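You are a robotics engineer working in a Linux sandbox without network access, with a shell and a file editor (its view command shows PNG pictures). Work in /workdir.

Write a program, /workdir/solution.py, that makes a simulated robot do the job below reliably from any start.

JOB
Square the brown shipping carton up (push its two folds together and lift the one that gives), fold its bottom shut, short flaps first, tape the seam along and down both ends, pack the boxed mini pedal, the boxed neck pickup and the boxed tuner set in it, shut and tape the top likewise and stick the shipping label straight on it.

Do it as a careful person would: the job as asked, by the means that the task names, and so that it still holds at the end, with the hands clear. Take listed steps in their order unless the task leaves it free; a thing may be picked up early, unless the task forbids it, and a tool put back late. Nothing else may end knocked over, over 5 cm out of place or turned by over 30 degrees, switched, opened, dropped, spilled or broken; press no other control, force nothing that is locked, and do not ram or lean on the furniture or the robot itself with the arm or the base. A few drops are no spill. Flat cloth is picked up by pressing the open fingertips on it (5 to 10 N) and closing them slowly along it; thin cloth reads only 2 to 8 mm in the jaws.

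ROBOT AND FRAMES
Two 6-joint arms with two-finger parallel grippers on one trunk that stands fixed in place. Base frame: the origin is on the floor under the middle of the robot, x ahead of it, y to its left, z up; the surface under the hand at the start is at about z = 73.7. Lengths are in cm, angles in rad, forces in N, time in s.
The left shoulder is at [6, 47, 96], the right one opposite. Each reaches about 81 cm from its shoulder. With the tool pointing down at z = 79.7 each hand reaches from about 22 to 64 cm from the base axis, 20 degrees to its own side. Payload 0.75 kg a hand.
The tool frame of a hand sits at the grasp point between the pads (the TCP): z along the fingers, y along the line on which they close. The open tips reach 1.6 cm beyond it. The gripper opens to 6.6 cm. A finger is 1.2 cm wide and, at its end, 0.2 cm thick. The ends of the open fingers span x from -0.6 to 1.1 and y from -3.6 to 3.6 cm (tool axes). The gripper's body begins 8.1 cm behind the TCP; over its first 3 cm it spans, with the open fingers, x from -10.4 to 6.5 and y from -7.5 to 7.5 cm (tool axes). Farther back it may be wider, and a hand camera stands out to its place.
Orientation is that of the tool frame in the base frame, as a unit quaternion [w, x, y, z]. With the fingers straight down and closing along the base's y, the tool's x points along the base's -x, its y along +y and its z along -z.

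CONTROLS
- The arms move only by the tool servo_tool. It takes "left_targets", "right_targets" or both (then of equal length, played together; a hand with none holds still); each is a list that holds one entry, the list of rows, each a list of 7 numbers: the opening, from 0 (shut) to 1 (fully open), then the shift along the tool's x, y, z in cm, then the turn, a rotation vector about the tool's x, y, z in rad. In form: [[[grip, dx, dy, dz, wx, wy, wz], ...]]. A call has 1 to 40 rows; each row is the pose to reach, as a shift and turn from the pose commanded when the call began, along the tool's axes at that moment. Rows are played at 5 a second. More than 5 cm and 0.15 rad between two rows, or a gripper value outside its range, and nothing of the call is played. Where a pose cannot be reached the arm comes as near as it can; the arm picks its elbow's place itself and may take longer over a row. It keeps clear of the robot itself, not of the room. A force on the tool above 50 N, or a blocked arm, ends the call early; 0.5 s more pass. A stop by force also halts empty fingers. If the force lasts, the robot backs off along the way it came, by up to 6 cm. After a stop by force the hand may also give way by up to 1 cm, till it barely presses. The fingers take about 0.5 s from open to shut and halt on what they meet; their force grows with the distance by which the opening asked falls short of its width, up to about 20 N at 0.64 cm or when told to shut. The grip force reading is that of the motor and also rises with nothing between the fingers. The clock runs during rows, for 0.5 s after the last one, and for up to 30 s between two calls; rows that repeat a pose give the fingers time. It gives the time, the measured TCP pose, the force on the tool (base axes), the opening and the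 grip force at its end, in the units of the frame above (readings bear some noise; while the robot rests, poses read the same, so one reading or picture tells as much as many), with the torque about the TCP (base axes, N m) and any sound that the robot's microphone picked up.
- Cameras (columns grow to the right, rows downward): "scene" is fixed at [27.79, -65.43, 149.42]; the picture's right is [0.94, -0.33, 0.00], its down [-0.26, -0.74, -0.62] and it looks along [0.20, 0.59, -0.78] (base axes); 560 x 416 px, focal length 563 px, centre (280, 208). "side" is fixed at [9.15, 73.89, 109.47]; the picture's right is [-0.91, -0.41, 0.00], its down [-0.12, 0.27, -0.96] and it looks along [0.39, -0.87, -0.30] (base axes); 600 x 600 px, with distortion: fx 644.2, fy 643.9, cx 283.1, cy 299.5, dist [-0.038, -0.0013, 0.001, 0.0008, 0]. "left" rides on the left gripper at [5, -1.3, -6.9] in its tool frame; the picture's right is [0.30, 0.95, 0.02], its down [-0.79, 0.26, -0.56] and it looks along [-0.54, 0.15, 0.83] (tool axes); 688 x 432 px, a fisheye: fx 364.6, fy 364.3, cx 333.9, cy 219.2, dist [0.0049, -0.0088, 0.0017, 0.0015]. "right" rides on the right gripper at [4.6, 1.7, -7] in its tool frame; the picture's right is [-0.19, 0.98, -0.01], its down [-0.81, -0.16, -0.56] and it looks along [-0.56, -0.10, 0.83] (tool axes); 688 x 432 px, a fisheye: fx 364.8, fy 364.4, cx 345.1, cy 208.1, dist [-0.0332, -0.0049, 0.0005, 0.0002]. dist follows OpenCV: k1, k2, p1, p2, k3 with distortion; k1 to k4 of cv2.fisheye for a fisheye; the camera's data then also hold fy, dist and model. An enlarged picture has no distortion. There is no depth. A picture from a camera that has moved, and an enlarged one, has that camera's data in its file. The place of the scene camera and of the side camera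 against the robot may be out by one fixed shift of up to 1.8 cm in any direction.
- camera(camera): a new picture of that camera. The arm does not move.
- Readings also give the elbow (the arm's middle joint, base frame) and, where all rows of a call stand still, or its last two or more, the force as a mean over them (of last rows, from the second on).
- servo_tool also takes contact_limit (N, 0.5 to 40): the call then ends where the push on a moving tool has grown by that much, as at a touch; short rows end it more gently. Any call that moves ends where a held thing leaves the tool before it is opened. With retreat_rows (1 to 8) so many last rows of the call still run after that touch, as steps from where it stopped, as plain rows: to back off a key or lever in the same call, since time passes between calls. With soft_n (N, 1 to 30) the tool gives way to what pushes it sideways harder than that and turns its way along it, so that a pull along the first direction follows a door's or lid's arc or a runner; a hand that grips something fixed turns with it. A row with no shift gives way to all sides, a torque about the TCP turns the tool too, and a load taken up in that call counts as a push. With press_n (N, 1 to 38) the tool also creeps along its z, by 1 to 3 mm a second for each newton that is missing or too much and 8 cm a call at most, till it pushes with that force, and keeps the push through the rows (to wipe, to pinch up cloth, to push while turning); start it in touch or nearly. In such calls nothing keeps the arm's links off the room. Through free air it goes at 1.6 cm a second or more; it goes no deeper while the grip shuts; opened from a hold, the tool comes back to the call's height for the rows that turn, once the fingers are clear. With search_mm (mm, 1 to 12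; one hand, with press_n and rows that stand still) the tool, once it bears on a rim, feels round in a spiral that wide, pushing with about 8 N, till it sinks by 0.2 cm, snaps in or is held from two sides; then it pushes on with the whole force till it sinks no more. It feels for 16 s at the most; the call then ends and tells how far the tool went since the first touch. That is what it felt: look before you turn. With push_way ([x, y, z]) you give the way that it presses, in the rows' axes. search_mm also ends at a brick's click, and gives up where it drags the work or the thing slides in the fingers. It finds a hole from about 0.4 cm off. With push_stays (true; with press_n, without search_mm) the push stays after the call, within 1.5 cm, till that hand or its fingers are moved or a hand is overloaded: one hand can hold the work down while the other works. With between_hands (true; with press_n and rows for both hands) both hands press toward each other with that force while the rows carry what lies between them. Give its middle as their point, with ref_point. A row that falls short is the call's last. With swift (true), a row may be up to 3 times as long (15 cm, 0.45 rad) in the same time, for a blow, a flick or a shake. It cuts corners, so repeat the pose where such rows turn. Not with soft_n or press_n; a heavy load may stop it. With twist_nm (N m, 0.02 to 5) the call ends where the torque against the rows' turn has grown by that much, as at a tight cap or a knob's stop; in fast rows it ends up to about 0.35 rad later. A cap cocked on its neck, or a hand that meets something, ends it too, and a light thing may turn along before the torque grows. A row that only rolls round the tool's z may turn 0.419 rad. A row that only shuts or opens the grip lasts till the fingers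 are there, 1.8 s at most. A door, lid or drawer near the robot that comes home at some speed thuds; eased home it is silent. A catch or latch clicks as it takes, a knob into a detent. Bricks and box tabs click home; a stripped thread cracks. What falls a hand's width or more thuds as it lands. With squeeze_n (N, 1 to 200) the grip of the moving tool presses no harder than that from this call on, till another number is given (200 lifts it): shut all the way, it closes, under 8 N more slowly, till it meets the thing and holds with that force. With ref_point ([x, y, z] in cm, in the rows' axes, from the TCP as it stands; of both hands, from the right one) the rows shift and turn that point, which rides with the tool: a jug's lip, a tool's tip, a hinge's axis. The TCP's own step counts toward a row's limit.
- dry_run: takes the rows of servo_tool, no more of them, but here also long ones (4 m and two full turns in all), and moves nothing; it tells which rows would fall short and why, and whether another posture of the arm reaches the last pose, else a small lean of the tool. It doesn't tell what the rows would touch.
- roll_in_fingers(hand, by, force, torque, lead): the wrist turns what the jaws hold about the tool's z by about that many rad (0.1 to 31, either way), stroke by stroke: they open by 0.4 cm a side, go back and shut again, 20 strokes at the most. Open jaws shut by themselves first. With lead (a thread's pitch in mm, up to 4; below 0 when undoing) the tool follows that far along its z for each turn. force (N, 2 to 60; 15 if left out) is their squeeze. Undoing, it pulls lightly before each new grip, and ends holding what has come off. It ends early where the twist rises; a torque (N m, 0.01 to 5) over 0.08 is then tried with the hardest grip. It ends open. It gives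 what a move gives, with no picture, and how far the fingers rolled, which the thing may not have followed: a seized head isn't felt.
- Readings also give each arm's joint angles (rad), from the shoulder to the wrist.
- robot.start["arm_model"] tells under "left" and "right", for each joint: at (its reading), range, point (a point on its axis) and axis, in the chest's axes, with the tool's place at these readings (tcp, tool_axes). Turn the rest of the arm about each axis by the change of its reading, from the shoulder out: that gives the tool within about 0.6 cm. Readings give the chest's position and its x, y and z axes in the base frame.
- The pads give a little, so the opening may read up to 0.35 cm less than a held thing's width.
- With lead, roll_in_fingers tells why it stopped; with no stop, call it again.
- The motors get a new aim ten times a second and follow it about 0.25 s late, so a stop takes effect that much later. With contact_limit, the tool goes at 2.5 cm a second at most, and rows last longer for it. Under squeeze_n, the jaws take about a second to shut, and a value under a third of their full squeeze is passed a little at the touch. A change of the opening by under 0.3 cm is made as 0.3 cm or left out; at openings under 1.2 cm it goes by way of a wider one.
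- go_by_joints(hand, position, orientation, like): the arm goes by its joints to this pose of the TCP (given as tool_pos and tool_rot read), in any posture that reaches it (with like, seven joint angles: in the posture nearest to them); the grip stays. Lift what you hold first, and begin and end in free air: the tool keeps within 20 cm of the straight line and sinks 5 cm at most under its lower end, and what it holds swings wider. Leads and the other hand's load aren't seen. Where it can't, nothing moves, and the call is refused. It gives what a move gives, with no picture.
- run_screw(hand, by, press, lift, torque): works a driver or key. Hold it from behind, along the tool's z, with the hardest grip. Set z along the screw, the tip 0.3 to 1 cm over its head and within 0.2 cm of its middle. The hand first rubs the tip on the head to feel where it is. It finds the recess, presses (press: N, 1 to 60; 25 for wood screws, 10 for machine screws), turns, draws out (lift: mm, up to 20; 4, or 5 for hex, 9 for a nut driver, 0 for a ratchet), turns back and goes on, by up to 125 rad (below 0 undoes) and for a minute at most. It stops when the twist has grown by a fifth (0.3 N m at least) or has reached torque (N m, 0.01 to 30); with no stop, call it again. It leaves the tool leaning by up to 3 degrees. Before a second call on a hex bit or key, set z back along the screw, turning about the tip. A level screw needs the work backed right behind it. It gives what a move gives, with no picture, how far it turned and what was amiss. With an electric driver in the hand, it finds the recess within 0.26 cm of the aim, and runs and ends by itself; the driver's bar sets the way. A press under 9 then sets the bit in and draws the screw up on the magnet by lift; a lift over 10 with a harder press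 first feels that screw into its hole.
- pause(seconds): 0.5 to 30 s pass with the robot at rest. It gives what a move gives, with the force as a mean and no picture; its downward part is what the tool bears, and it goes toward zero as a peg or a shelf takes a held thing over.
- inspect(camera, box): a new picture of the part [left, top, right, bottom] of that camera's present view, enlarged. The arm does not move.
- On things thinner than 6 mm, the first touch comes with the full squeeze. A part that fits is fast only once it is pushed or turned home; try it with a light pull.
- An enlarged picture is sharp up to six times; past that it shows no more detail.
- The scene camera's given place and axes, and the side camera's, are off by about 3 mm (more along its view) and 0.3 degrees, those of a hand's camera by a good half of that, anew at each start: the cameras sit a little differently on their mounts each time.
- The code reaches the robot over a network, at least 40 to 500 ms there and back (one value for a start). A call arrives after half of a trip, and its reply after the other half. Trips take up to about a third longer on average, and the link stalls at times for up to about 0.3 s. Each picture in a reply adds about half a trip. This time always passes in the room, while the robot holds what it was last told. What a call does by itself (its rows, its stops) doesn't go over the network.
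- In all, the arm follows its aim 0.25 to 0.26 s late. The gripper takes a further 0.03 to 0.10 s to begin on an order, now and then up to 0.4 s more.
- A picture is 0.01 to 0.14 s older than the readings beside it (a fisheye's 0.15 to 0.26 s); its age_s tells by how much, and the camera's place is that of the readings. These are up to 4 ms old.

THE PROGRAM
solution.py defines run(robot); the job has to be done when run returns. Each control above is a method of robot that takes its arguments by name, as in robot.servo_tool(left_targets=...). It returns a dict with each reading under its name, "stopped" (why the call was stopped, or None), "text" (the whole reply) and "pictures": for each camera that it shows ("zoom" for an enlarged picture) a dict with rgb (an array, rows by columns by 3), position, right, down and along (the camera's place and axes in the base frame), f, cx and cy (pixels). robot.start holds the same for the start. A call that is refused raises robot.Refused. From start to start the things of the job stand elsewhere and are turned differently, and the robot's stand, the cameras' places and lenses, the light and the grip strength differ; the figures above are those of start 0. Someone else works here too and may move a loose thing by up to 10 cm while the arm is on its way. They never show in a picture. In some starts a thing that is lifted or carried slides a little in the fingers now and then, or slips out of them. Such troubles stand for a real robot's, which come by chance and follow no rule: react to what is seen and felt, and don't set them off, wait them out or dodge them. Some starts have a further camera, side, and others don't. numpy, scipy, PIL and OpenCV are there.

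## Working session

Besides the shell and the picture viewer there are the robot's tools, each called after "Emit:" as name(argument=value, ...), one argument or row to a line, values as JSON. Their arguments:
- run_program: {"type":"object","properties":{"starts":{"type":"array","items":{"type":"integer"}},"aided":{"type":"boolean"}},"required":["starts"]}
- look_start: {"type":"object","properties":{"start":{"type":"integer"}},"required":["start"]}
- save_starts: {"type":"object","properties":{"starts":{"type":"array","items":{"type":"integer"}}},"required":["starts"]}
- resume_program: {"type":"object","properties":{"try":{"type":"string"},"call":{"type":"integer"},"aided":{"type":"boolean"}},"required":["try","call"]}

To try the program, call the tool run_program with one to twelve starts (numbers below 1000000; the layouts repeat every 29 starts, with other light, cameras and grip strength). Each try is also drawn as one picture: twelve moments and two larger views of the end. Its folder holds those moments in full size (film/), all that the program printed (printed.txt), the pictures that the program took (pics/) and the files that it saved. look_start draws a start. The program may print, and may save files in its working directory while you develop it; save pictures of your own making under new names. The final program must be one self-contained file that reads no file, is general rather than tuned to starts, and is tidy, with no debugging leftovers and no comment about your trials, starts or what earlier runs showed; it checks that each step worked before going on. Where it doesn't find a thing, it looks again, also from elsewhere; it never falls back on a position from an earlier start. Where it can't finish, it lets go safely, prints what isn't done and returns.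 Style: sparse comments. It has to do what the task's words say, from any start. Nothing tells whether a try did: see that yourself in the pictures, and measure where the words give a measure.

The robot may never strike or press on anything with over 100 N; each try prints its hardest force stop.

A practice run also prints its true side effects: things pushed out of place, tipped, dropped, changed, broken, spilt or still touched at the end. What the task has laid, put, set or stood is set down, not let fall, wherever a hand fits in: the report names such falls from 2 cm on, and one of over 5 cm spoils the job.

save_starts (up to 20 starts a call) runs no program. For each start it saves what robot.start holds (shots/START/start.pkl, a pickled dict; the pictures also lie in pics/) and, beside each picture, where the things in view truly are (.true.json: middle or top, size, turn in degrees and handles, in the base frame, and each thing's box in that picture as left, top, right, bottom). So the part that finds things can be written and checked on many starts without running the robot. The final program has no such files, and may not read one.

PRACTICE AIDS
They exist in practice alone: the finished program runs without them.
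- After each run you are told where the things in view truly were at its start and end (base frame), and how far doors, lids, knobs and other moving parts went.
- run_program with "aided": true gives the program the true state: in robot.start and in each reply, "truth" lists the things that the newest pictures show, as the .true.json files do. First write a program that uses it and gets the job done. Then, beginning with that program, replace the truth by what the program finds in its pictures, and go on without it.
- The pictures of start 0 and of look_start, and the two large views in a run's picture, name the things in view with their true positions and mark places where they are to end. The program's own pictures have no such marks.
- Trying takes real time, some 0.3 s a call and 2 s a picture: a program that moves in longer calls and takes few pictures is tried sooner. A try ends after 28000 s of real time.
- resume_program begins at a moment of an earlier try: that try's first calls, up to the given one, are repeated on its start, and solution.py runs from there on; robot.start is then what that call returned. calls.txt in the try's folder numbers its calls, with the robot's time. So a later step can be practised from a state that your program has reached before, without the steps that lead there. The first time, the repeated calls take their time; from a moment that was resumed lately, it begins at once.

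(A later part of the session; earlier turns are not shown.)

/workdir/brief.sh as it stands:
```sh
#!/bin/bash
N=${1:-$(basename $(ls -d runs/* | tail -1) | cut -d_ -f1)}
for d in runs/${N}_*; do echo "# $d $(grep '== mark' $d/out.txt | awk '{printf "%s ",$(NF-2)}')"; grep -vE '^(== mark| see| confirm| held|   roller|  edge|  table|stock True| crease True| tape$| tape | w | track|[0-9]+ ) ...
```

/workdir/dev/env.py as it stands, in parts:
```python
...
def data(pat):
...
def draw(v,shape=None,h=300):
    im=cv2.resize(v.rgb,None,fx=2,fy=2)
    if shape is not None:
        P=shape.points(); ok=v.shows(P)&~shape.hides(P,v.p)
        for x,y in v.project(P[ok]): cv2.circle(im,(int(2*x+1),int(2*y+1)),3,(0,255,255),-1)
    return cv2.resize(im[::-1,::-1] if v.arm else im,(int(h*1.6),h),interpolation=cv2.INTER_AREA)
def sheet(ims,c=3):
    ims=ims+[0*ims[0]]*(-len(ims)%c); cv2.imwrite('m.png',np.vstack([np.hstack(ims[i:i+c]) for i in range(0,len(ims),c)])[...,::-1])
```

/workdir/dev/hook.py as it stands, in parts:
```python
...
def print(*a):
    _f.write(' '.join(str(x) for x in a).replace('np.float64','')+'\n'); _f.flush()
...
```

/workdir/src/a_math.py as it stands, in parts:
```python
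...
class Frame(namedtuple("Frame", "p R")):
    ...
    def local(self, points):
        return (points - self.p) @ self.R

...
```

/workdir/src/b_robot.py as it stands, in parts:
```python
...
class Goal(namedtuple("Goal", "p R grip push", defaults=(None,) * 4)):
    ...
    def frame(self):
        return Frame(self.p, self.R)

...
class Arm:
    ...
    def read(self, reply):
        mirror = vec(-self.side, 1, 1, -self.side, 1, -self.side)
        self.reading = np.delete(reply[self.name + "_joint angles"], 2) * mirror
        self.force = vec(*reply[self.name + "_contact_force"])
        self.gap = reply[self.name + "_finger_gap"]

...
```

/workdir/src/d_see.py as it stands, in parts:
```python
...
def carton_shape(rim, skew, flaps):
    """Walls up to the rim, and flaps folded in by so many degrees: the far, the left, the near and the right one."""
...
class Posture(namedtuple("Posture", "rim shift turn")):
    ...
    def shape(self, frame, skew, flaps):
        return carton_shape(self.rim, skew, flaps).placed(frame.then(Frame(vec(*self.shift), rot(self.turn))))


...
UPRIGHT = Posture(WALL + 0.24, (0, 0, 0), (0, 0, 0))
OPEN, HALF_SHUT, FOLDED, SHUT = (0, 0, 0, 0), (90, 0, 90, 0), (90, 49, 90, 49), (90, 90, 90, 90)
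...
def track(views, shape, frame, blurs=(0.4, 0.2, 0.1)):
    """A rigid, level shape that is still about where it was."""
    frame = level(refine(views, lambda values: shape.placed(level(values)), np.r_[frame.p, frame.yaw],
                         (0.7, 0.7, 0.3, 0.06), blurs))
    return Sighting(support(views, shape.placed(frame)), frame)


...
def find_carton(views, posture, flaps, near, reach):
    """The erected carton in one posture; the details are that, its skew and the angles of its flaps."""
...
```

Emit:
run_program(
  starts=[0,1,2,4,5,6,17,19],
  aided=true,
)

```text
start 0: the program ran to its end; ended at 1254 s after 651 calls; force stops 0; side effects: ship gun is still touched; picture: runs/101_start0/film.png
truly, at the start (base frame, cm): brown shipping carton middle [40.6, -9.1, 73.9], turned -88.0 degrees; boxed mini pedal middle [27.8, 24.4, 75.8], turned -79.0 degrees; brown shipping carton inside top [36.1, -9.2, 82.6], turned -88.0 degrees; boxed neck pickup middle [37.1, 18.2, 75.5], turned -86.0 degrees; boxed tuner set middle [45.3, 23.0, 75.6], turned -74.0 degrees; shipping label middle [54.8, 27.2, 81.2], turned -87.0 degrees; brown shipping carton left bottom flap middle [31.5, -5.8, 74.6], turned to 0.0 degrees (shut 90.0, open 0.0); power plug middle [43.6, 30.7, 74.2], turned -105.0 degrees; brown shipping carton left wall middle [40.5, -5.6, 74.6], turned to 2.0 degrees (shut 90.0, open 0.0); brown shipping carton front bottom flap middle [31.2, -9.4, 73.9], turned to 0.0 degrees (shut 90.0, open 0.0); label feeder middle [57.4, 27.3, 77.5], turned -87.0 degrees; power lead middle [35.0, 37.4, 74.0]; brown shipping carton left top flap middle [49.4, -5.3, 74.6], turned to 0.0 degrees (shut 90.0, open 0.0); brown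 shipping carton front top flap middle [49.9, -8.8, 73.9], turned to 0.0 degrees (shut 90.0, open 0.0); power plug middle [45.9, 42.8, 74.2], turned -71.0 degrees; brown shipping carton back bottom flap middle [31.7, -26.3, 74.9], turned to 0.0 degrees (shut 90.0, open 0.0)
truly, at the end (base frame, cm): brown shipping carton middle [38.0, -12.3, 78.9], turned 154.0 degrees; boxed mini pedal middle [42.9, -1.9, 76.2], turned -116.0 degrees; brown shipping carton inside top [41.8, -4.5, 74.5], turned 154.0 degrees; boxed neck pickup middle [39.0, -9.5, 76.2], turned -25.0 degrees; boxed tuner set middle [42.7, -2.7, 80.2], turned -116.0 degrees; shipping label middle [54.8, 27.2, 81.2], turned -87.0 degrees; red tape gun middle [50.5, -35.1, 102.6], turned 119.0 degrees; brown shipping carton back top flap middle [43.2, -0.3, 84.0], turned to 90.3 degrees (shut 90.0, open 0.0); brown shipping carton back wall middle [45.1, 3.6, 78.9], turned to 92.2 degrees (shut 90.0, open 0.0); label feeder middle [57.4, 27.3, 77.5], turned -87.0 degrees; brown shipping carton right top flap middle [34.5, -0.8, 83.6], turned to 90.0 degrees (shut 90.0, open 0.0); power plug middle [43.6, 30.7, 74.2], turned -105.0 degrees; brown shipping carton left top flap middle [48.5, -8.0, 83.6], turned to 90.0 degrees (shut 90.0, open 0.0); brown shipping carton back bottom flap middle [43.2, -0.3, 73.9], turned to 90.0 degrees (shut 90.0, open 0.0); brown shipping carton front top flap middle [39.9, -8.4, 84.0], turned to 90.2 degrees (shut 90.0, open 0.0); brown shipping carton right wall middle [30.6, 1.0, 78.9], turned to 87.8 degrees (shut 90.0, open 0.0)
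truly, parts that move: brown shipping carton left bottom flap turns from 90 (shut) to 0 (open) degrees: 0 at the start, 0 to 148.7 on the way, 89.7 at the end; brown shipping carton left wall turns from 90 (shut) to 0 (open) degrees: 2 at the start, 2 to 135 on the way, 87.8 at the end; brown shipping carton front bottom flap turns from 90 (shut) to 0 (open) degrees: 0 at the start, -0.4 to 90.3 on the way, 90 at the end; brown shipping carton left top flap turns from 90 (shut) to 0 (open) degrees: 0 at the start, 0 to 148.9 on the way, 90 at the end; brown shipping carton front top flap turns from 90 (shut) to 0 (open) degrees: 0 at the start, -3.2 to 90.3 on the way, 90.2 at the end; brown shipping carton back bottom flap turns from 90 (shut) to 0 (open) degrees: 0 at the start, 0 to 90.3 on the way, 90 at the end; brown shipping carton right bottom flap turns from 90 (shut) to 0 (open) degrees: -0 at the start, -0 to 148.5 on the way, 89.7 at the end; brown shipping carton back wall turns from 90 (shut) to 0 (open) degrees: 178 at the start, 45 to 178 on the way, 92.2 at the end

start 1: the program ran to its end; ended at 1366 s after 654 calls; force stops 0; side effects: none; picture: runs/101_start1/film.png
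truly, at the start (base frame, cm): boxed mini pedal middle [36.4, 24.5, 75.8], turned 64.0 degrees; brown shipping carton inside top [42.6, -8.6, 82.6], turned -94.0 degrees; boxed neck pickup middle [46.5, 20.7, 75.5], turned -5.0 degrees; boxed tuner set middle [43.4, 9.6, 75.6], turned -107.0 degrees; shipping label middle [65.6, 14.4, 81.3], turned -94.0 degrees; brown shipping carton back bottom flap middle [36.6, -25.2, 74.9], turned to 0.0 degrees (shut 90.0, open 0.0); brown shipping carton front bottom flap middle [37.7, -8.3, 73.9], turned to 0.0 degrees (shut 90.0, open 0.0); brown shipping carton back wall middle [45.9, -25.9, 74.9], turned to 178.0 degrees (shut 90.0, open 0.0); brown shipping carton right bottom flap middle [36.7, -28.8, 74.2], turned to -0.0 degrees (shut 90.0, open 0.0); brown shipping carton left bottom flap middle [38.3, -4.8, 74.6], turned to 0.0 degrees (shut 90.0, open 0.0); brown shipping carton right wall middle [45.7, -29.4, 74.2], turned to 2.0 degrees (shut 90.0, open 0.0); brown shipping carton left wall middle [47.3, -5.4, 74.6], turned to 2.0 degrees (shut 90.0, open 0.0); brown shipping carton back top flap middle [55.3, -26.5, 74.9], turned to 0.0 degrees (shut 90.0, open 0.0); brown shipping carton front top flap middle [56.4, -9.5, 73.9], turned to 0.0 degrees (shut 90.0, open 0.0); brown shipping carton right top flap middle [54.7, -30.0, 74.2], turned to -0.0 degrees (shut 90.0, open 0.0); brown shipping carton left top flap middle [56.3, -6.0, 74.6], turned to 0.0 degrees (shut 90.0, open 0.0)
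truly, at the end (base frame, cm): brown shipping carton middle [38.2, -15.2, 79.0], turned 142.0 degrees; boxed mini pedal middle [45.2, -5.8, 76.2], turned -128.0 degrees; brown shipping carton inside top [43.5, -8.3, 74.5], turned 142.0 degrees; boxed neck pickup middle [39.6, -12.5, 76.3], turned -36.0 degrees; boxed tuner set middle [44.8, -6.3, 80.2], turned 52.0 degrees; shipping label middle [65.6, 14.4, 81.3], turned -94.0 degrees; brown shipping carton front top flap middle [38.2, -15.1, 88.4], turned to 0.4 degrees (shut 90.0, open 0.0); brown shipping carton back top flap middle [48.3, -1.1, 88.4], turned to 0.3 degrees (shut 90.0, open 0.0); brown shipping carton right top flap middle [37.1, -3.2, 83.6], turned to 90.9 degrees (shut 90.0, open 0.0); brown shipping carton right wall middle [33.6, -0.6, 79.0], turned to 87.8 degrees (shut 90.0, open 0.0); brown shipping carton left top flap middle [49.4, -13.1, 83.5], turned to 91.9 degrees (shut 90.0, open 0.0); power lead middle [38.8, 34.9, 74.0]; red tape gun middle [47.0, -52.5, 76.6], turned -5.0 degrees; power plug middle [49.7, 32.9, 74.3], turned -84.0 degrees; brown shipping carton back wall middle [48.3, -1.1, 79.0], turned to 92.2 degrees (shut 90.0, open 0.0); power plug middle [47.6, 35.8, 74.3], turned -112.0 degrees
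truly, parts that move: brown shipping carton back bottom flap turns from 90 (shut) to 0 (open) degrees: 0 at the start, 0 to 90.3 on the way, 90 at the end; brown shipping carton front bottom flap turns from 90 (shut) to 0 (open) degrees: 0 at the start, -0.4 to 90.3 on the way, 90 at the end; brown shipping carton back wall turns from 90 (shut) to 0 (open) degrees: 178 at the start, 45 to 178 on the way, 92.2 at the end; brown shipping carton right bottom flap turns from 90 (shut) to 0 (open) degrees: -0 at the start, -0.1 to 149 on the way, 89.7 at the end; brown shipping carton left bottom flap turns from 90 (shut) to 0 (open) degrees: 0 at the start, 0 to 149.4 on the way, 89.7 at the end; brown shipping carton right wall turns from 90 (shut) to 0 (open) degrees: 2 at the start, 2 to 135 on the way, 87.8 at the end; brown shipping carton left wall turns from 90 (shut) to 0 (open) degrees: 2 at the start, 2 to 135 on the way, 87.8 at the end; brown shipping carton back top flap turns from 90 (shut) to 0 (open) degrees: 0 at the start, -1.7 to 6.2 on the way, 0.3 at the end

start 2: the program ran to its end; ended at 285 s after 146 calls; force stops 0; side effects: ship gun is still touched; picture: runs/101_start2/film.png
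truly, at the start (base frame, cm): brown shipping carton middle [42.6, -10.9, 73.9], turned -100.0 degrees; boxed mini pedal middle [33.5, 19.7, 75.9], turned -99.0 degrees; brown shipping carton inside top [38.2, -10.1, 82.6], turned -100.0 degrees; boxed neck pickup middle [50.5, 23.7, 75.6], turned 85.0 degrees; boxed tuner set middle [41.8, 20.6, 75.7], turned 70.0 degrees; shipping label middle [61.8, 20.1, 81.3], turned -74.0 degrees; brown shipping carton left bottom flap middle [34.3, -5.8, 74.6], turned to 0.0 degrees (shut 90.0, open 0.0); brown shipping carton front bottom flap middle [33.3, -9.2, 73.9], turned to 0.0 degrees (shut 90.0, open 0.0); brown shipping carton left wall middle [43.2, -7.4, 74.6], turned to 2.0 degrees (shut 90.0, open 0.0); brown shipping carton back bottom flap middle [30.3, -25.9, 74.9], turned to 0.0 degrees (shut 90.0, open 0.0); brown shipping carton right bottom flap middle [30.0, -29.4, 74.2], turned to -0.0 degrees (shut 90.0, open 0.0); brown shipping carton back wall middle [39.5, -27.6, 74.9], turned to 178.0 degrees (shut 90.0, open 0.0); brown shipping carton left top flap middle [52.0, -9.1, 74.6], turned to 0.0 degrees (shut 90.0, open 0.0); brown shipping carton front top flap middle [51.8, -12.6, 73.9], turned to 0.0 degrees (shut 90.0, open 0.0); power lead middle [42.6, 35.1, 74.0]; brown shipping carton right wall middle [38.9, -31.1, 74.2], turned to 2.0 degrees (shut 90.0, open 0.0)
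truly, at the end (base frame, cm): brown shipping carton middle [37.9, -13.8, 87.4], turned -26.0 degrees; boxed mini pedal middle [33.5, 19.7, 75.9], turned -99.0 degrees; brown shipping carton inside top [41.7, -6.1, 91.9], turned -26.0 degrees; boxed neck pickup middle [50.5, 23.7, 75.6], turned 85.0 degrees; boxed tuner set middle [41.8, 20.6, 75.7], turned 70.0 degrees; shipping label middle [61.8, 20.1, 81.3], turned -74.0 degrees; red tape gun middle [51.8, -35.2, 110.9], turned -105.0 degrees; brown shipping carton back bottom flap middle [44.6, -1.6, 95.2], turned to 51.4 degrees (shut 90.0, open 0.0); brown shipping carton left bottom flap middle [34.9, -2.9, 92.2], turned to 89.0 degrees (shut 90.0, open 0.0); brown shipping carton front bottom flap middle [39.3, -10.8, 95.2], turned to 50.7 degrees (shut 90.0, open 0.0); brown shipping carton right bottom flap middle [49.1, -9.5, 92.1], turned to 89.3 degrees (shut 90.0, open 0.0); brown shipping carton left wall middle [31.1, -0.8, 87.4], turned to 87.7 degrees (shut 90.0, open 0.0); brown shipping carton back wall middle [46.1, 1.4, 87.4], turned to 92.3 degrees (shut 90.0, open 0.0)
truly, parts that move: brown shipping carton left bottom flap turns from 90 (shut) to 0 (open) degrees: 0 at the start, 0 to 149.5 on the way, 89 at the end; brown shipping carton front bottom flap turns from 90 (shut) to 0 (open) degrees: 0 at the start, -0.8 to 90.3 on the way, 50.7 at the end; brown shipping carton left wall turns from 90 (shut) to 0 (open) degrees: 2 at the start, 2 to 135 on the way, 87.7 at the end; brown shipping carton back bottom flap turns from 90 (shut) to 0 (open) degrees: 0 at the start, 0 to 90.3 on the way, 51.4 at the end; brown shipping carton right bottom flap turns from 90 (shut) to 0 (open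) degrees: -0 at the start, -0 to 149.9 on the way, 89.3 at the end; brown shipping carton back wall turns from 90 (shut) to 0 (open) degrees: 178 at the start, 45 to 178 on the way, 92.3 at the end; brown shipping carton left top flap turns from 90 (shut) to 0 (open) degrees: 0 at the start, 0 to 0 on the way, 0 at the end; brown shipping carton front top flap turns from 90 (shut) to 0 (open) degrees: 0 at the start, -1.5 to 2.5 on the way, 0.2 at the end

start 4: the program ran to its end; ended at 1359 s after 642 calls; force stops 0; side effects: none; picture: runs/101_start4/film.png
truly, at the start (base frame, cm): brown shipping carton middle [40.8, -17.7, 73.3], turned -92.0 degrees; boxed mini pedal middle [40.5, 7.2, 75.2], turned 84.0 degrees; brown shipping carton inside top [36.3, -17.6, 82.0], turned -92.0 degrees; boxed neck pickup middle [48.1, 7.7, 74.9], turned 80.0 degrees; boxed tuner set middle [31.6, 3.6, 75.0], turned -103.0 degrees; shipping label middle [59.3, 8.2, 80.6], turned -78.0 degrees; brown shipping carton left wall middle [40.9, -14.2, 74.0], turned to 2.0 degrees (shut 90.0, open 0.0); brown shipping carton left bottom flap middle [31.9, -13.9, 74.0], turned to 0.0 degrees (shut 90.0, open 0.0); brown shipping carton front bottom flap middle [31.4, -17.4, 73.3], turned to 0.0 degrees (shut 90.0, open 0.0); brown shipping carton back wall middle [40.1, -34.7, 74.3], turned to 178.0 degrees (shut 90.0, open 0.0); brown shipping carton back bottom flap middle [30.7, -34.3, 74.3], turned to 0.0 degrees (shut 90.0, open 0.0); power lead middle [42.1, 26.2, 73.4]; brown shipping carton left top flap middle [49.9, -14.6, 74.0], turned to 0.0 degrees (shut 90.0, open 0.0); brown shipping carton front top flap middle [50.1, -18.1, 73.3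], turned to 0.0 degrees (shut 90.0, open 0.0); brown shipping carton right wall middle [40.0, -38.2, 73.6], turned to 2.0 degrees (shut 90.0, open 0.0); brown shipping carton right bottom flap middle [31.0, -37.9, 73.6], turned to -0.0 degrees (shut 90.0, open 0.0)
truly, at the end (base frame, cm): brown shipping carton middle [38.3, -13.8, 78.3], turned 157.0 degrees; boxed mini pedal middle [42.3, -3.4, 75.6], turned 67.0 degrees; brown shipping carton inside top [41.8, -5.9, 73.9], turned 157.0 degrees; boxed neck pickup middle [39.2, -11.1, 75.6], turned 157.0 degrees; boxed tuner set middle [42.3, -3.7, 79.6], turned -115.0 degrees; shipping label middle [41.4, -8.4, 83.6], turned -110.0 degrees; brown shipping carton front top flap middle [40.0, -9.9, 83.4], turned to 90.2 degrees (shut 90.0, open 0.0); power lead middle [42.1, 26.2, 73.4]; patch lead middle [39.0, 45.8, 73.5]; patch plug middle [47.1, 39.3, 73.8], turned -116.0 degrees; patch plug middle [49.5, 44.0, 73.8], turned -113.0 degrees; power plug middle [46.7, 46.8, 73.7], turned -91.0 degrees; brown shipping carton left top flap middle [48.6, -9.0, 83.0], turned to 90.0 degrees (shut 90.0, open 0.0); power plug middle [51.6, 32.2, 73.7], turned -79.0 degrees; brown shipping carton right top flap middle [34.3, -2.5, 83.0], turned to 90.0 degrees (shut 90.0, open 0.0); power plug middle [52.3, 25.9, 73.7], turned -68.0 degrees
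truly, parts that move: brown shipping carton left wall turns from 90 (shut) to 0 (open) degrees: 2 at the start, 2 to 135 on the way, 87.8 at the end; brown shipping carton left bottom flap turns from 90 (shut) to 0 (open) degrees: 0 at the start, 0 to 149.8 on the way, 89.7 at the end; brown shipping carton front bottom flap turns from 90 (shut) to 0 (open) degrees: 0 at the start, -0.5 to 90.3 on the way, 90 at the end; brown shipping carton back wall turns from 90 (shut) to 0 (open) degrees: 178 at the start, 45 to 178 on the way, 92.2 at the end; brown shipping carton back bottom flap turns from 90 (shut) to 0 (open) degrees: 0 at the start, 0 to 90.3 on the way, 90 at the end; brown shipping carton left top flap turns from 90 (shut) to 0 (open) degrees: 0 at the start, 0 to 150.5 on the way, 90 at the end; brown shipping carton front top flap turns from 90 (shut) to 0 (open) degrees: 0 at the start, -1.7 to 90.3 on the way, 90.2 at the end; brown shipping carton right wall turns from 90 (shut) to 0 (open) degrees: 2 at the start, 2 to 135 on the way, 87.8 at the end

start 5: the program ran to its end; ended at 527 s after 267 calls; force stops 0; side effects: ship gun is still touched; picture: runs/101_start5/film.png
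truly, at the start (base frame, cm): brown shipping carton middle [44.2, -4.5, 73.7], turned -84.0 degrees; boxed mini pedal middle [27.8, 12.7, 75.6], turned 100.0 degrees; brown shipping carton inside top [39.8, -5.0, 82.3], turned -84.0 degrees; boxed neck pickup middle [36.8, 19.0, 75.3], turned -87.0 degrees; boxed tuner set middle [44.1, 14.5, 75.4], turned -96.0 degrees; shipping label middle [58.5, 21.7, 81.0], turned -84.0 degrees; brown shipping carton front bottom flap middle [34.9, -5.5, 73.7], turned to 0.0 degrees (shut 90.0, open 0.0); brown shipping carton left bottom flap middle [34.9, -2.0, 74.3], turned to 0.0 degrees (shut 90.0, open 0.0); brown shipping carton back bottom flap middle [36.7, -22.4, 74.6], turned to 0.0 degrees (shut 90.0, open 0.0); brown shipping carton left wall middle [43.8, -1.0, 74.3], turned to 2.0 degrees (shut 90.0, open 0.0); brown shipping carton back wall middle [46.1, -21.4, 74.6], turned to 178.0 degrees (shut 90.0, open 0.0); brown shipping carton right bottom flap middle [37.5, -25.9, 74.0], turned to -0.0 degrees (shut 90.0, open 0.0); brown shipping carton right wall middle [46.4, -24.9, 74.0], turned to 2.0 degrees (shut 90.0, open 0.0); power lead middle [34.4, 37.5, 74.1]; brown shipping carton left top flap middle [52.8, 0.0, 74.3], turned to 0.0 degrees (shut 90.0, open 0.0); brown shipping carton front top flap middle [53.5, -3.5, 73.7], turned to 0.0 degrees (shut 90.0, open 0.0)
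truly, at the end (base frame, cm): brown shipping carton middle [38.1, -12.3, 87.1], turned -23.0 degrees; boxed mini pedal middle [48.8, 36.0, 75.6], turned -26.0 degrees; brown shipping carton inside top [41.5, -4.4, 91.6], turned -23.0 degrees; boxed neck pickup middle [36.7, 19.0, 75.3], turned -88.0 degrees; boxed tuner set middle [43.6, 26.5, 75.4], turned -77.0 degrees; shipping label middle [58.5, 21.7, 81.0], turned -84.0 degrees; red tape gun middle [50.8, -35.9, 110.6], turned -100.0 degrees; brown shipping carton back bottom flap middle [43.8, -0.6, 92.2], turned to 90.3 degrees (shut 90.0, open 0.0); brown shipping carton back wall middle [45.5, 3.4, 87.1], turned to 92.2 degrees (shut 90.0, open 0.0); brown shipping carton left bottom flap middle [34.5, -1.5, 91.8], turned to 90.1 degrees (shut 90.0, open 0.0); brown shipping carton right bottom flap middle [49.1, -7.5, 91.8], turned to 90.0 degrees (shut 90.0, open 0.0); brown shipping carton front bottom flap middle [39.8, -8.4, 92.2], turned to 90.2 degrees (shut 90.0, open 0.0); brown shipping carton left wall middle [30.6, 0.3, 87.1], turned to 87.8 degrees (shut 90.0, open 0.0); brown shipping carton back top flap middle [45.5, 3.3, 77.7], turned to 0.9 degrees (shut 90.0, open 0.0); label feeder middle [61.1, 22.0, 77.2], turned -84.0 degrees; brown shipping carton right wall middle [53.0, -9.3, 87.1], turned to 87.8 degrees (shut 90.0, open 0.0)
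truly, parts that move: brown shipping carton front bottom flap turns from 90 (shut) to 0 (open) degrees: 0 at the start, -0.3 to 90.3 on the way, 90.2 at the end; brown shipping carton left bottom flap turns from 90 (shut) to 0 (open) degrees: 0 at the start, 0 to 150 on the way, 90.1 at the end; brown shipping carton back bottom flap turns from 90 (shut) to 0 (open) degrees: 0 at the start, 0 to 90.3 on the way, 90.3 at the end; brown shipping carton left wall turns from 90 (shut) to 0 (open) degrees: 2 at the start, 2 to 135 on the way, 87.8 at the end; brown shipping carton back wall turns from 90 (shut) to 0 (open) degrees: 178 at the start, 45 to 178 on the way, 92.2 at the end; brown shipping carton right bottom flap turns from 90 (shut) to 0 (open) degrees: -0 at the start, -0 to 149.3 on the way, 90 at the end; brown shipping carton right wall turns from 90 (shut) to 0 (open) degrees: 2 at the start, 2 to 135 on the way, 87.8 at the end; brown shipping carton left top flap turns from 90 (shut) to 0 (open) degrees: 0 at the start, 0 to 0 on the way, 0 at the end

start 6: the program ran to its end; ended at 1040 s after 530 calls; force stops 0; side effects: ship label is still touched; picture: runs/101_start6/film.png
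truly, at the start (base frame, cm): brown shipping carton middle [43.5, -14.8, 73.3], turned -95.0 degrees; boxed mini pedal middle [52.1, 8.9, 75.2], turned -95.0 degrees; brown shipping carton inside top [39.0, -14.5, 81.9], turned -95.0 degrees; boxed neck pickup middle [43.3, 10.1, 74.9], turned -87.0 degrees; boxed tuner set middle [34.6, 19.1, 75.0], turned 65.0 degrees; shipping label middle [62.4, 8.2, 80.6], turned -95.0 degrees; brown shipping carton left bottom flap middle [34.8, -10.6, 74.0], turned to 0.0 degrees (shut 90.0, open 0.0); brown shipping carton front bottom flap middle [34.1, -14.1, 73.3], turned to 0.0 degrees (shut 90.0, open 0.0); brown shipping carton left wall middle [43.8, -11.3, 74.0], turned to 2.0 degrees (shut 90.0, open 0.0); brown shipping carton back bottom flap middle [32.7, -31.0, 74.3], turned to 0.0 degrees (shut 90.0, open 0.0); brown shipping carton back wall middle [42.1, -31.7, 74.3], turned to 178.0 degrees (shut 90.0, open 0.0); brown shipping carton right bottom flap middle [32.8, -34.5, 73.6], turned to -0.0 degrees (shut 90.0, open 0.0); brown shipping carton left top flap middle [52.7, -12.0, 74.0], turned to 0.0 degrees (shut 90.0, open 0.0); brown shipping carton front top flap middle [52.8, -15.6, 73.3], turned to 0.0 degrees (shut 90.0, open 0.0); brown shipping carton right wall middle [41.8, -35.3, 73.6], turned to 2.0 degrees (shut 90.0, open 0.0); brown shipping carton back top flap middle [51.4, -32.5, 74.3], turned to 0.0 degrees (shut 90.0, open 0.0)
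truly, at the end (base frame, cm): brown shipping carton middle [38.0, -14.1, 78.3], turned 152.0 degrees; boxed mini pedal middle [43.2, -3.8, 75.5], turned -118.0 degrees; brown shipping carton inside top [42.1, -6.5, 73.9], turned 152.0 degrees; boxed neck pickup middle [39.4, -11.2, 75.6], turned -22.0 degrees; boxed tuner set middle [42.9, -4.6, 79.5], turned -118.0 degrees; shipping label middle [44.4, -2.7, 90.1], turned -121.0 degrees; brown shipping carton back top flap middle [43.6, -2.3, 83.4], turned to 90.3 degrees (shut 90.0, open 0.0); brown shipping carton right top flap middle [35.0, -2.5, 83.0], turned to 90.0 degrees (shut 90.0, open 0.0); brown shipping carton front top flap middle [40.1, -10.3, 83.4], turned to 90.2 degrees (shut 90.0, open 0.0); brown shipping carton back wall middle [45.7, 1.5, 78.3], turned to 92.2 degrees (shut 90.0, open 0.0); brown shipping carton left top flap middle [48.7, -10.2, 83.0], turned to 90.0 degrees (shut 90.0, open 0.0); brown shipping carton right wall middle [31.1, -0.6, 78.3], turned to 87.8 degrees (shut 90.0, open 0.0); brown shipping carton back bottom flap middle [43.6, -2.3, 73.3], turned to 90.0 degrees (shut 90.0, open 0.0); brown shipping carton right bottom flap middle [35.0, -2.5, 73.6], turned to 89.7 degrees (shut 90.0, open 0.0); brown shipping carton front bottom flap middle [40.1, -10.3, 73.3], turned to 90.0 degrees (shut 90.0, open 0.0); brown shipping carton left wall middle [52.6, -12.1, 78.3], turned to 87.8 degrees (shut 90.0, open 0.0)
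truly, parts that move: brown shipping carton left bottom flap turns from 90 (shut) to 0 (open) degrees: 0 at the start, 0 to 149.4 on the way, 89.7 at the end; brown shipping carton front bottom flap turns from 90 (shut) to 0 (open) degrees: 0 at the start, -0.7 to 90.3 on the way, 90 at the end; brown shipping carton left wall turns from 90 (shut) to 0 (open) degrees: 2 at the start, 2 to 135 on the way, 87.8 at the end; brown shipping carton back bottom flap turns from 90 (shut) to 0 (open) degrees: 0 at the start, 0 to 90.3 on the way, 90 at the end; brown shipping carton back wall turns from 90 (shut) to 0 (open) degrees: 178 at the start, 45 to 178 on the way, 92.2 at the end; brown shipping carton right bottom flap turns from 90 (shut) to 0 (open) degrees: -0 at the start, -0 to 148.3 on the way, 89.7 at the end; brown shipping carton left top flap turns from 90 (shut) to 0 (open) degrees: 0 at the start, 0 to 149 on the way, 90 at the end; brown shipping carton front top flap turns from 90 (shut) to 0 (open) degrees: 0 at the start, -1.9 to 90.3 on the way, 90.2 at the end

start 17: the program ran to its end; ended at 1091 s after 578 calls; force stops 0; side effects: none; picture: runs/101_start17/film.png
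truly, at the start (base frame, cm): brown shipping carton middle [45.4, -8.5, 74.3], turned -87.0 degrees; boxed mini pedal middle [44.4, 16.1, 76.2], turned -87.0 degrees; brown shipping carton inside top [40.9, -8.8, 83.0], turned -87.0 degrees; boxed neck pickup middle [26.6, 3.3, 75.9], turned 68.0 degrees; boxed tuner set middle [30.3, 17.2, 76.0], turned 96.0 degrees; shipping label middle [57.5, 13.7, 81.6], turned -52.0 degrees; brown shipping carton front bottom flap middle [36.0, -9.0, 74.3], turned to 0.0 degrees (shut 90.0, open 0.0); brown shipping carton left bottom flap middle [36.2, -5.5, 75.0], turned to 0.0 degrees (shut 90.0, open 0.0); brown shipping carton back bottom flap middle [36.9, -26.0, 75.3], turned to 0.0 degrees (shut 90.0, open 0.0); power plug middle [34.2, 30.4, 74.7], turned -139.0 degrees; brown shipping carton right bottom flap middle [37.5, -29.5, 74.6], turned to -0.0 degrees (shut 90.0, open 0.0); brown shipping carton left wall middle [45.2, -5.0, 75.0], turned to 2.0 degrees (shut 90.0, open 0.0); brown shipping carton back wall middle [46.3, -25.5, 75.3], turned to 178.0 degrees (shut 90.0, open 0.0); brown shipping carton right wall middle [46.5, -29.0, 74.6], turned to 2.0 degrees (shut 90.0, open 0.0); label feeder middle [59.5, 15.3, 77.9], turned -52.0 degrees; power lead middle [25.5, 38.8, 74.4]
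truly, at the end (base frame, cm): brown shipping carton middle [37.5, -14.4, 79.4], turned 154.0 degrees; boxed mini pedal middle [42.3, -4.0, 76.6], turned 64.0 degrees; brown shipping carton inside top [41.3, -6.6, 74.9], turned 154.0 degrees; boxed neck pickup middle [38.8, -11.2, 76.6], turned 154.0 degrees; boxed tuner set middle [41.8, -4.6, 80.6], turned 65.0 degrees; shipping label middle [43.2, -1.9, 84.6], turned -119.0 degrees; power plug middle [34.2, 30.4, 74.7], turned -139.0 degrees; power lead middle [25.5, 38.8, 74.4]; power plug middle [34.8, 40.1, 74.7], turned -121.0 degrees; brown shipping carton front top flap middle [39.3, -10.5, 84.4], turned to 90.2 degrees (shut 90.0, open 0.0); patch plug middle [30.4, 46.7, 74.8], turned -127.0 degrees; red tape gun middle [42.1, -48.4, 77.0], turned -56.0 degrees; patch plug middle [34.3, 52.2, 74.8], turned -121.0 degrees; brown shipping carton left top flap middle [48.0, -10.0, 84.0], turned to 90.0 degrees (shut 90.0, open 0.0); brown shipping carton right top flap middle [34.0, -2.8, 84.0], turned to 90.0 degrees (shut 90.0, open 0.0); patch lead middle [24.1, 55.1, 74.5]
truly, parts that move: brown shipping carton front bottom flap turns from 90 (shut) to 0 (open) degrees: 0 at the start, -1.4 to 90.3 on the way, 90 at the end; brown shipping carton left bottom flap turns from 90 (shut) to 0 (open) degrees: 0 at the start, 0 to 150.2 on the way, 89.7 at the end; brown shipping carton back bottom flap turns from 90 (shut) to 0 (open) degrees: 0 at the start, 0 to 90.3 on the way, 90 at the end; brown shipping carton right bottom flap turns from 90 (shut) to 0 (open) degrees: -0 at the start, -0 to 148.7 on the way, 89.7 at the end; brown shipping carton left wall turns from 90 (shut) to 0 (open) degrees: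 2 at the start, 2 to 135 on the way, 87.9 at the end; brown shipping carton back wall turns from 90 (shut) to 0 (open) degrees: 178 at the start, 45 to 178 on the way, 92.1 at the end; brown shipping carton right wall turns from 90 (shut) to 0 (open) degrees: 2 at the start, 2 to 135 on the way, 87.9 at the end; brown shipping carton left top flap turns from 90 (shut) to 0 (open) degrees: 0 at the start, 0 to 150 on the way, 90 at the end

start 19: the program ran to its end; ended at 94 s after 47 calls; force stops 0; side effects: none; picture: runs/101_start19/film.png
truly, at the start (base frame, cm): brown shipping carton middle [45.7, -3.4, 73.9], turned -83.0 degrees; boxed mini pedal middle [49.0, 23.1, 75.8], turned 107.0 degrees; brown shipping carton inside top [41.3, -3.9, 82.5], turned -83.0 degrees; boxed neck pickup middle [38.2, 17.3, 75.5], turned 72.0 degrees; boxed tuner set middle [62.6, 8.5, 75.6], turned -95.0 degrees; shipping label middle [59.7, 23.0, 81.2], turned -83.0 degrees; power plug middle [42.9, 38.5, 74.2], turned -83.0 degrees; power lead middle [32.5, 39.8, 73.9]; power plug middle [42.3, 43.6, 74.2], turned -83.0 degrees; brown shipping carton back bottom flap middle [38.4, -21.4, 74.8], turned to 0.0 degrees (shut 90.0, open 0.0); brown shipping carton front bottom flap middle [36.4, -4.5, 73.9], turned to 0.0 degrees (shut 90.0, open 0.0); label feeder middle [62.3, 23.3, 77.4], turned -83.0 degrees; brown shipping carton left bottom flap middle [36.4, -1.0, 74.5], turned to 0.0 degrees (shut 90.0, open 0.0); patch plug middle [39.8, 47.6, 74.4], turned -106.0 degrees; brown shipping carton right bottom flap middle [39.2, -24.8, 74.2], turned to -0.0 degrees (shut 90.0, open 0.0); brown shipping carton back wall middle [47.8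, -20.3, 74.8], turned to 178.0 degrees (shut 90.0, open 0.0)
truly, at the end (base frame, cm): brown shipping carton middle [45.7, -3.4, 73.9], turned -83.0 degrees; boxed mini pedal middle [49.0, 23.1, 75.8], turned 107.0 degrees; brown shipping carton inside top [41.3, -3.9, 82.5], turned -83.0 degrees; boxed neck pickup middle [38.2, 17.3, 75.5], turned 72.0 degrees; boxed tuner set middle [62.6, 8.5, 75.6], turned -95.0 degrees; shipping label middle [59.7, 23.0, 81.2], turned -83.0 degrees; label feeder middle [62.3, 23.3, 77.4], turned -83.0 degrees; brown shipping carton left top flap middle [54.2, 1.2, 74.5], turned to 0.0 degrees (shut 90.0, open 0.0); brown shipping carton left wall middle [45.3, 0.1, 74.5], turned to 2.0 degrees (shut 90.0, open 0.0); brown shipping carton front top flap middle [55.1, -2.3, 73.9], turned to 0.0 degrees (shut 90.0, open 0.0); brown shipping carton left bottom flap middle [36.4, -1.0, 74.5], turned to 0.0 degrees (shut 90.0, open 0.0); power plug middle [42.9, 38.5, 74.2], turned -83.0 degrees; brown shipping carton front bottom flap middle [36.4, -4.5, 73.9], turned to 0.0 degrees (shut 90.0, open 0.0); power plug middle [42.3, 43.6, 74.2], turned -83.0 degrees; power lead middle [32.5, 39.8, 73.9]; patch plug middle [39.8, 47.6, 74.4], turned -106.0 degrees
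truly, parts that move: brown shipping carton back bottom flap turns from 90 (shut) to 0 (open) degrees: 0 at the start, 0 to 0 on the way, 0 at the end; brown shipping carton front bottom flap turns from 90 (shut) to 0 (open) degrees: 0 at the start, 0 to 0 on the way, 0 at the end; brown shipping carton left bottom flap turns from 90 (shut) to 0 (open) degrees: 0 at the start, 0 to 0 on the way, 0 at the end; brown shipping carton right bottom flap turns from 90 (shut) to 0 (open) degrees: -0 at the start, -0 to -0 on the way, -0 at the end; brown shipping carton back wall turns from 90 (shut) to 0 (open) degrees: 178 at the start, 178 to 178 on the way, 178 at the end; brown shipping carton right wall turns from 90 (shut) to 0 (open) degrees: 2 at the start, 2 to 2 on the way, 2 at the end; brown shipping carton left wall turns from 90 (shut) to 0 (open) degrees: 2 at the start, 2 to 2 on the way, 2 at the end; brown shipping carton back top flap turns from 90 (shut) to 0 (open) degrees: 0 at the start, 0 to 0 on the way, 0 at the end
```

```bash
cd /workdir && ./brief.sh
```

```text
# runs/101_start0 27 56 104 183 384 409 521 572 
 taped False [0.59] [(1.0), (4.2)]
 taped True [0.58] [(4.0), (6.0)]
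Setback: the mini pedal did not go all the way in
   at 465 [] l lag=[0.1 0.1 0. ] F=[-8. 18. -6.] r lag=[-0.1  0.1  0.2] F=[-5. -5. -7.] [5.42, 6.57]
('mini', [0.1, 2.9, 2.7], -1, 0) ('neck', [-0.1, -5.8, 2.7], 1, 0) ('tune', [0.3, 2.0, 6.7], 0, 0)
  CLIP 651 right 2.6 [-0.12  0.67  0.97  0.76  2.19  0.89]
goal.shifted(2.7 * UP) for goal in self.gun_route()[::-1]]}, 10.0)
    ~~~~~~~~~^^^^^^^^^^^^^^^^^^^^^^^^^^^^^^^^^^^^^^^^^^^^^^^^^^^^^^^^^^^^^^^^^^^^^^^^^^
  File "solution.py", line 344, in move
    qs = {a: [a.between(here[a], there[a], u, swing) for u in us] for a in routes}
              ~~~~~~~~~^^^^^^^^^^^^^^^^^^^^^^^^^^^^^
  File "solution.py", line 1809, in between
    assert d<7
           ^^^
AssertionError

# runs/101_start1 27 41 186 238 333 358 438 
 taped True [0.62] [(6.1), (6.2)]
('mini', [0.1, 3.0, 2.4], 0, 0) ('neck', [-0.2, -5.7, 2.5], 2, 0) ('tune', [0.0, 2.2, 6.4], 0, 0)
Setback: it did not come out right
   at 495 [] l lag=[ 0.  -0.   0.2] F=[ 8. -4.  4.] r lag=[ 0.1  0.1 -0.1] F=[8. 1. 5.] [6.58, 6.6]
Setback: it did not come out right
   at 571 [] l lag=[-0.  0. -0.] F=[ 9. -5.  5.] r lag=[ 0.   0.  -0.1] F=[8. 1. 4.] [6.6, 6.6]
Setback: it did not come out right
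   at 647 [] l lag=[0.2 0.  0.1] F=[ 8. -6.  4.] r lag=[ 0.1 -0.  -0.1] F=[7. 1. 4.] [6.6, 6.6]

    for k,(name,f) in list(enumerate(j.steps()))[k0:last+1]: f(); j.k=k+1; mark(j,name)
                                                             ~^^
  File "solution.py", line 1532, in fold_shut
    self.achieve(fold, long_flaps_down, len(enough))
    ~~~~~~~~~~~~^^^^^^^^^^^^^^^^^^^^^^^^^^^^^^^^^^^^
  File "solution.py", line 1071, in achieve
    raise Failed(reason)
<run_path>.Failed: it did not come out right

# runs/101_start17 27 71 150 201 296 321 401 452 546 577 
 taped True [0.62] [(5.8), (6.0)]
('mini', [0.2, 2.7, 2.4], 0, 0) ('neck', [0.2, -5.3, 2.5], 0, 0) ('tune', [-0.0, 2.0, 6.4], 1, 0)
 taped True [0.65] [(7.0), (7.0)]
 labelled [0.56]
label [-0.    5.05 10.37] -3.2
# runs/101_start19 27 
Setback: the tuner set is out of reach
   at 31 [] l lag=[-0.1  0.   0. ] F=[ 3. -2.  3.] r lag=[-0.2  0.1 -0.2] F=[-11.  -8.  -4.] [6.59, 6.59]
Setback: the tuner set is out of reach
   at 36 [] l lag=[ 0.1 -0.  -0.1] F=[-8.  4. -2.] r lag=[-0.1  0.  -0.2] F=[-11. -10.  -6.] [6.59, 6.59]
Setback: the tuner set is out of reach
   at 41 [] l lag=[-0.2  0.   0. ] F=[-1. -1.  0.] r lag=[ 0.1 -0.1 -0.1] F=[-14. -11.  -8.] [6.59, 6.59]
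Setback: the tuner set is out of reach
   at 46 [] l lag=[-0.1 -0.1 -0.2] F=[-8.  5.  2.] r lag=[-0.9 -1.1 -0.7] F=[ -4.  -1. -17.] [6.59, 6.59]
   for k,(name,f) in list(enumerate(j.steps()))[k0:last+1]: f(); j.k=k+1; mark(j,name)
                                                             ~^^
  File "solution.py", line 1180, in clear_bench
    self.achieve(lambda: self.park(name), tries=4)
    ~~~~~~~~~~~~^^^^^^^^^^^^^^^^^^^^^^^^^^^^^^^^^^
  File "solution.py", line 1071, in achieve
    raise Failed(reason)
<run_path>.Failed: the tuner set is out of reach

# runs/101_start2 27 27 78 130 
Setback: the tape gun has slid in the fingers
   at 143 [] l lag=[ 0.5 -0.3 -1.2] F=[ 3. -3.  4.] r lag=[ 0.4 -0.1 -0.3] F=[-3. -1. -6.] [6.6, 2.16]
  CLIP 146 right 6.0 [-0.24  0.77  0.76  0.88  2.36  1.05]
goal.shifted(2.7 * UP) for goal in self.gun_route()[::-1]]}, 10.0)
    ~~~~~~~~~^^^^^^^^^^^^^^^^^^^^^^^^^^^^^^^^^^^^^^^^^^^^^^^^^^^^^^^^^^^^^^^^^^^^^^^^^^
  File "solution.py", line 344, in move
    qs = {a: [a.between(here[a], there[a], u, swing) for u in us] for a in routes}
              ~~~~~~~~~^^^^^^^^^^^^^^^^^^^^^^^^^^^^^
  File "solution.py", line 1809, in between
    assert d<7
           ^^^
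AssertionError

# runs/101_start4 27 71 144 195 291 316 462 513 609 641 
 taped True [0.61] [(5.9), (6.0)]
Setback: the tuner set did not go all the way in
   at 389 [] l lag=[ 0.2 -0.1  0.4] F=[-6. 15. -7.] r lag=[-0.1  0.   0. ] F=[-4. -4. -4.] [4.93, 6.6]
Setback: the tuner set did not go all the way in
   at 411 [] l lag=[ 0.1 -0.1  0.6] F=[-6. 13. -7.] r lag=[0.  0.  0.1] F=[6. 5. 6.] [4.94, 6.6]
Setback: the tuner set did not go all the way in
   at 433 [] l lag=[ 0.  -0.   0.5] F=[-6. 13. -7.] r lag=[-0.1  0.  -0.2] F=[5. 5. 5.] [4.94, 6.6]
('mini', [-0.2, 2.5, 2.5], 1, 0) ('neck', [0.0, -5.8, 2.5], 1, 0) ('tune', [-0.0, 2.2, 6.5], -1, 0)
 taped True [0.65] [(7.0), (7.0)]
 labelled [0.51]
label [ 1.01 -2.45 10.51] 3.4
# runs/101_start5 27 56 107 186 
  CLIP 192 right 5.5 [-0.01  0.77  0.72  0.17  2.31  0.28]
  CLIP 267 right 3.1 [-0.09  0.68  0.81  0.6   2.26  0.79]
goal.shifted(2.7 * UP) for goal in self.gun_route()[::-1]]}, 10.0)
    ~~~~~~~~~^^^^^^^^^^^^^^^^^^^^^^^^^^^^^^^^^^^^^^^^^^^^^^^^^^^^^^^^^^^^^^^^^^^^^^^^^^
  File "solution.py", line 344, in move
    qs = {a: [a.between(here[a], there[a], u, swing) for u in us] for a in routes}
              ~~~~~~~~~^^^^^^^^^^^^^^^^^^^^^^^^^^^^^
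  File "solution.py", line 1809, in between
    assert d<7
           ^^^
AssertionError

# runs/101_start6 27 66 117 167 263 288 368 419 514 
Setback: the fingers missed the neck pickup
   at 51 [] l lag=[0.  0.  0.2] F=[ 2.  0. -7.] r lag=[ 0.   0.1 -0.1] F=[-9. -8. -4.] [6.6, 6.6]
  CLIP 248 right 0.4 [-0.18  0.47  1.18  0.46  2.17  0.62]
 taped True [0.56] [(5.5), (6.1)]
('mini', [0.0, 2.9, 2.7], 1, 0) ('neck', [0.2, -5.5, 2.7], 6, 0) ('tune', [0.1, 2.0, 6.7], 1, 0)
 taped True [0.59] [(7.0), (7.0)]
  CLIP 530 left 12.3 [-0.73  1.28  0.31 -1.27  1.53  0.01]
5, 3, 0.35), (0.1, 1.2, 0.45))]}, 4.0)
                      ^^^^^^^^^^^^^^^^^^^^^^^^^^^^^^^^^^^^^^^^^^^^^^^^^^^^^^^^^^^^^^^^^^^^^^^^^^^^^^^^^^^^^^^^^^^^^
  File "solution.py", line 344, in move
    qs = {a: [a.between(here[a], there[a], u, swing) for u in us] for a in routes}
              ~~~~~~~~~^^^^^^^^^^^^^^^^^^^^^^^^^^^^^
  File "solution.py", line 1809, in between
    assert d<7
           ^^^
AssertionError
```

```bash
cd /workdir && sed -n '/mark packing/,/at 495/p' runs/101_start1/out.txt | cut -c1-130; for s in 4 6 17; do echo "# $s"; sed -n '/mark taping the top/,$p' runs/101_start$s/out.txt | cut -c1-130 | head -6; done; echo; sed -n 5,9p runs/101_start19/out.txt| cut -c1-130; grep -B3 "has slid" runs/101_start2/out.txt | cut -c1-100; grep -B2 "fingers missed" runs/101_start6/out.txt | cut -c1-100; grep -m1 "^ tape " runs/101_start0/out.txt; grep -h "  table" runs/101_start{0,4}/out.txt | cut -c1-14; grep -B2 "all the way" runs/101_start{0,4}/out.txt | grep held | cut -c10-90
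```

```text
== mark packing the three boxes 438 t 896.1
 crease True [(3.7), (3.2)]
 see up 459 [0.32] [38.  -2.8] -1.55 [91.  1. 90. -1.] -2.3 ([90, 0, 89, -2], '[0.  0.4 0. ] -0.1')
 see up 471 [0.32] [43.1 -7.6] -0.67 [91.  1. 90. -0.] -2.6 ([90, 0, 89, 0], '[0.1 0.4 0. ] -0.1')
 see up 483 [0.31] [43.2 -7.6] -0.66 [91.  1. 90.  1.] -2.9 ([90, 0, 89, 1], '[0.1 0.4 0. ] -0.2')
 see up 495 [0.31] [43.3 -7.6] -0.65 [91.  1. 90.  0.] -2.6 ([90, 0, 89, 0], '[0.1 0.5 0. ] 0.0')
Setback: it did not come out right
   at 495 [] l lag=[ 0.  -0.   0.2] F=[ 8. -4.  4.] r lag=[ 0.1  0.1 -0.1] F=[8. 1. 5.] [6.58, 6.6]
# 4
== mark taping the top 609 t 1269.7
 see label 611 [0.53] [-0.1  0.2 -0. ] 0.1
 confirm [0.38] [-0.1 -0.1  0.1] 0.9
 held [0.46] [-0.3  0.1  0.2] [-0.04  0.   -0.01]
 see up 641 [0.37, 0.34] [41.5 -5.4] -0.41 [90. 90. 90. 90.] -2.4 ([90, 90, 90, 90], '[0.1 0.4 0. ] -0.2')
== mark sticking the label on 641 t 1352.7
# 6
== mark taping the top 514 t 1009.3
 see label 516 [0.46] [ 0.1 -0.3 -0.3] 0.3
 confirm [0.42] [-0.   0.1  0.2] -0.2
 held [0.5] [ 0.  -0.  -0.2] [-0.04  0.03  0.01]
  CLIP 530 left 12.3 [-0.73  1.28  0.31 -1.27  1.53  0.01]
5, 3, 0.35), (0.1, 1.2, 0.45))]}, 4.0)
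# 17
== mark taping the top 546 t 1014.7
 see label 548 [0.52] [ 0.1  0.  -0.2] -0.4
 confirm [0.46] [-0.2  0.1  0.3] 0.1
 held [0.46] [-0.2  0.2 -0.2] [-0.05  0.   -0.01]
 see up 577 [0.35, 0.28] [41.1 -6.2] -0.46 [90. 90. 90. 90.] -2.5 ([90, 90, 90, 90], '[0.1 0.3 0. ] -0.3')
== mark sticking the label on 577 t 1085.9

 see 29 tuner set [0.4, 0.22] [63.  8. 75.] -1.7 [ 0.2 -0.1 -0.2] 0.1
 see 31 tuner set [0.41, 0.23] [63.  8. 75.] 1.5 [ 0.3 -0.1 -0.3] 0.0
Setback: the tuner set is out of reach
   at 31 [] l lag=[-0.1  0.   0. ] F=[ 3. -2.  3.] r lag=[-0.2  0.1 -0.2] F=[-11.  -8.  -4.] [6.59, 6.59]
 see 34 tuner set [0.4, 0.22] [63.  8. 75.] 1.5 [ 0.2 -0.1 -0.2] -0.0
 confirm [0.42] [ 0.1  0.1 -0.1] -1.0
 held [0.43] [ 1.4 -0.1  2.6] [ 0.03 -0.31 -0.01]
   roller err [-0.1  -0.05  0.32]
Setback: the tape gun has slid in the fingers
 see 44 neck pickup [0.43, 0.21] [43. 10. 74.] 1.6 [ 0.1 -0.3 -0.5] -0.6
 confirm [0.16] [-0.4 -0.  -0.2] 2.8
Setback: the fingers missed the neck pickup
 tape 0.1/0.2 0.0/-0.1r -0.0/-0.2r 0.0/0.2r 0.1/1.2 0.2/0.6r 0.0/-0.1r 0.1/-0.1r -0.1r 0.0r 0.1 -0.1 0.2r 0.0/0.2r -0.1/0.1 -0.1/0.2r 0.1/0.5 0.2/-0.4 -0.2/-0.7r -0.0/-0.6 -0.1/-0.6S 0.2/-0.3
  table -0.22 
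  table -0.01 
start0/out.txt- held [0.71] [-0.   0.   0.3] [0.   0.01 0.  ]
start0/out.txt- held [0.62, 0.23] [ 0.   0.1 -0.1] [ 0. -0.  0.]
start4/out.txt- held [0.68] [-0.1  0.  -0. ] [ 0.  0. -0.]
start4/out.txt- held [0.53, 0.18] [-0.   0.1 -0. ] [ 0.   -0.01 -0.  ]
start4/out.txt- held [0.68] [-0. -0. -0.] [ 0.  0. -0.]
start4/out.txt- held [0.52, 0.19] [-0.1  0.1 -0.1] [-0.   -0.01 -0.01]
start4/out.txt- held [0.68] [0.  0.1 0. ] [0.   0.01 0.  ]
start4/out.txt- held [0.51, 0.22] [-0.1  0.  -0.1] [-0.   -0.02 -0.  ]
```

```bash
cd /workdir && grep -h "^ confirm" runs/101_*/out.txt | awk '{print $2}' | sort | tr -d '[]' | head -8 | tr '\n' ' '; cat > /tmp/a.py <<'E'
exec(open('dev/env.py').read())
ims=[]
for n,d in data('101*/*heldlabel'):
    c=d['prior']['carton']; s=find_carton(d['views'],UPRIGHT,SHUT,c,12); t=track(d['views'],carton_shape(UPRIGHT.rim,-.04,SHUT),c)
    print(n,round(s.support,2),c.local(s.frame.p),round(t.support,2),c.local(t.frame.p))
    if 's4' in n: ims.append(draw(d['views'][0],UPRIGHT.shape(s.frame,s.details[1],SHUT),250))
for n,d in data('101_start0/*ends'):
    ims+=[draw(v,None,250) for v in d['views']]
sheet(ims)
E
python3 /tmp/a.py
```

```text
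0.16 0.31 0.34 0.35 0.36 0.38 0.38 0.41 101s17 562_heldlabel 0.28 [0.03 0.02 0.  ] 0.28 [ 0.03  0.02 -0.  ]
101s4 626_heldlabel 0.37 [ 0.41 -6.3   0.  ] 0.18 [ 0.09 -0.01  0.12]
101s6 530_heldlabel 0.39 [ 3.44 -9.46  0.  ] 0.24 [-0.1   0.06  0.12]
```

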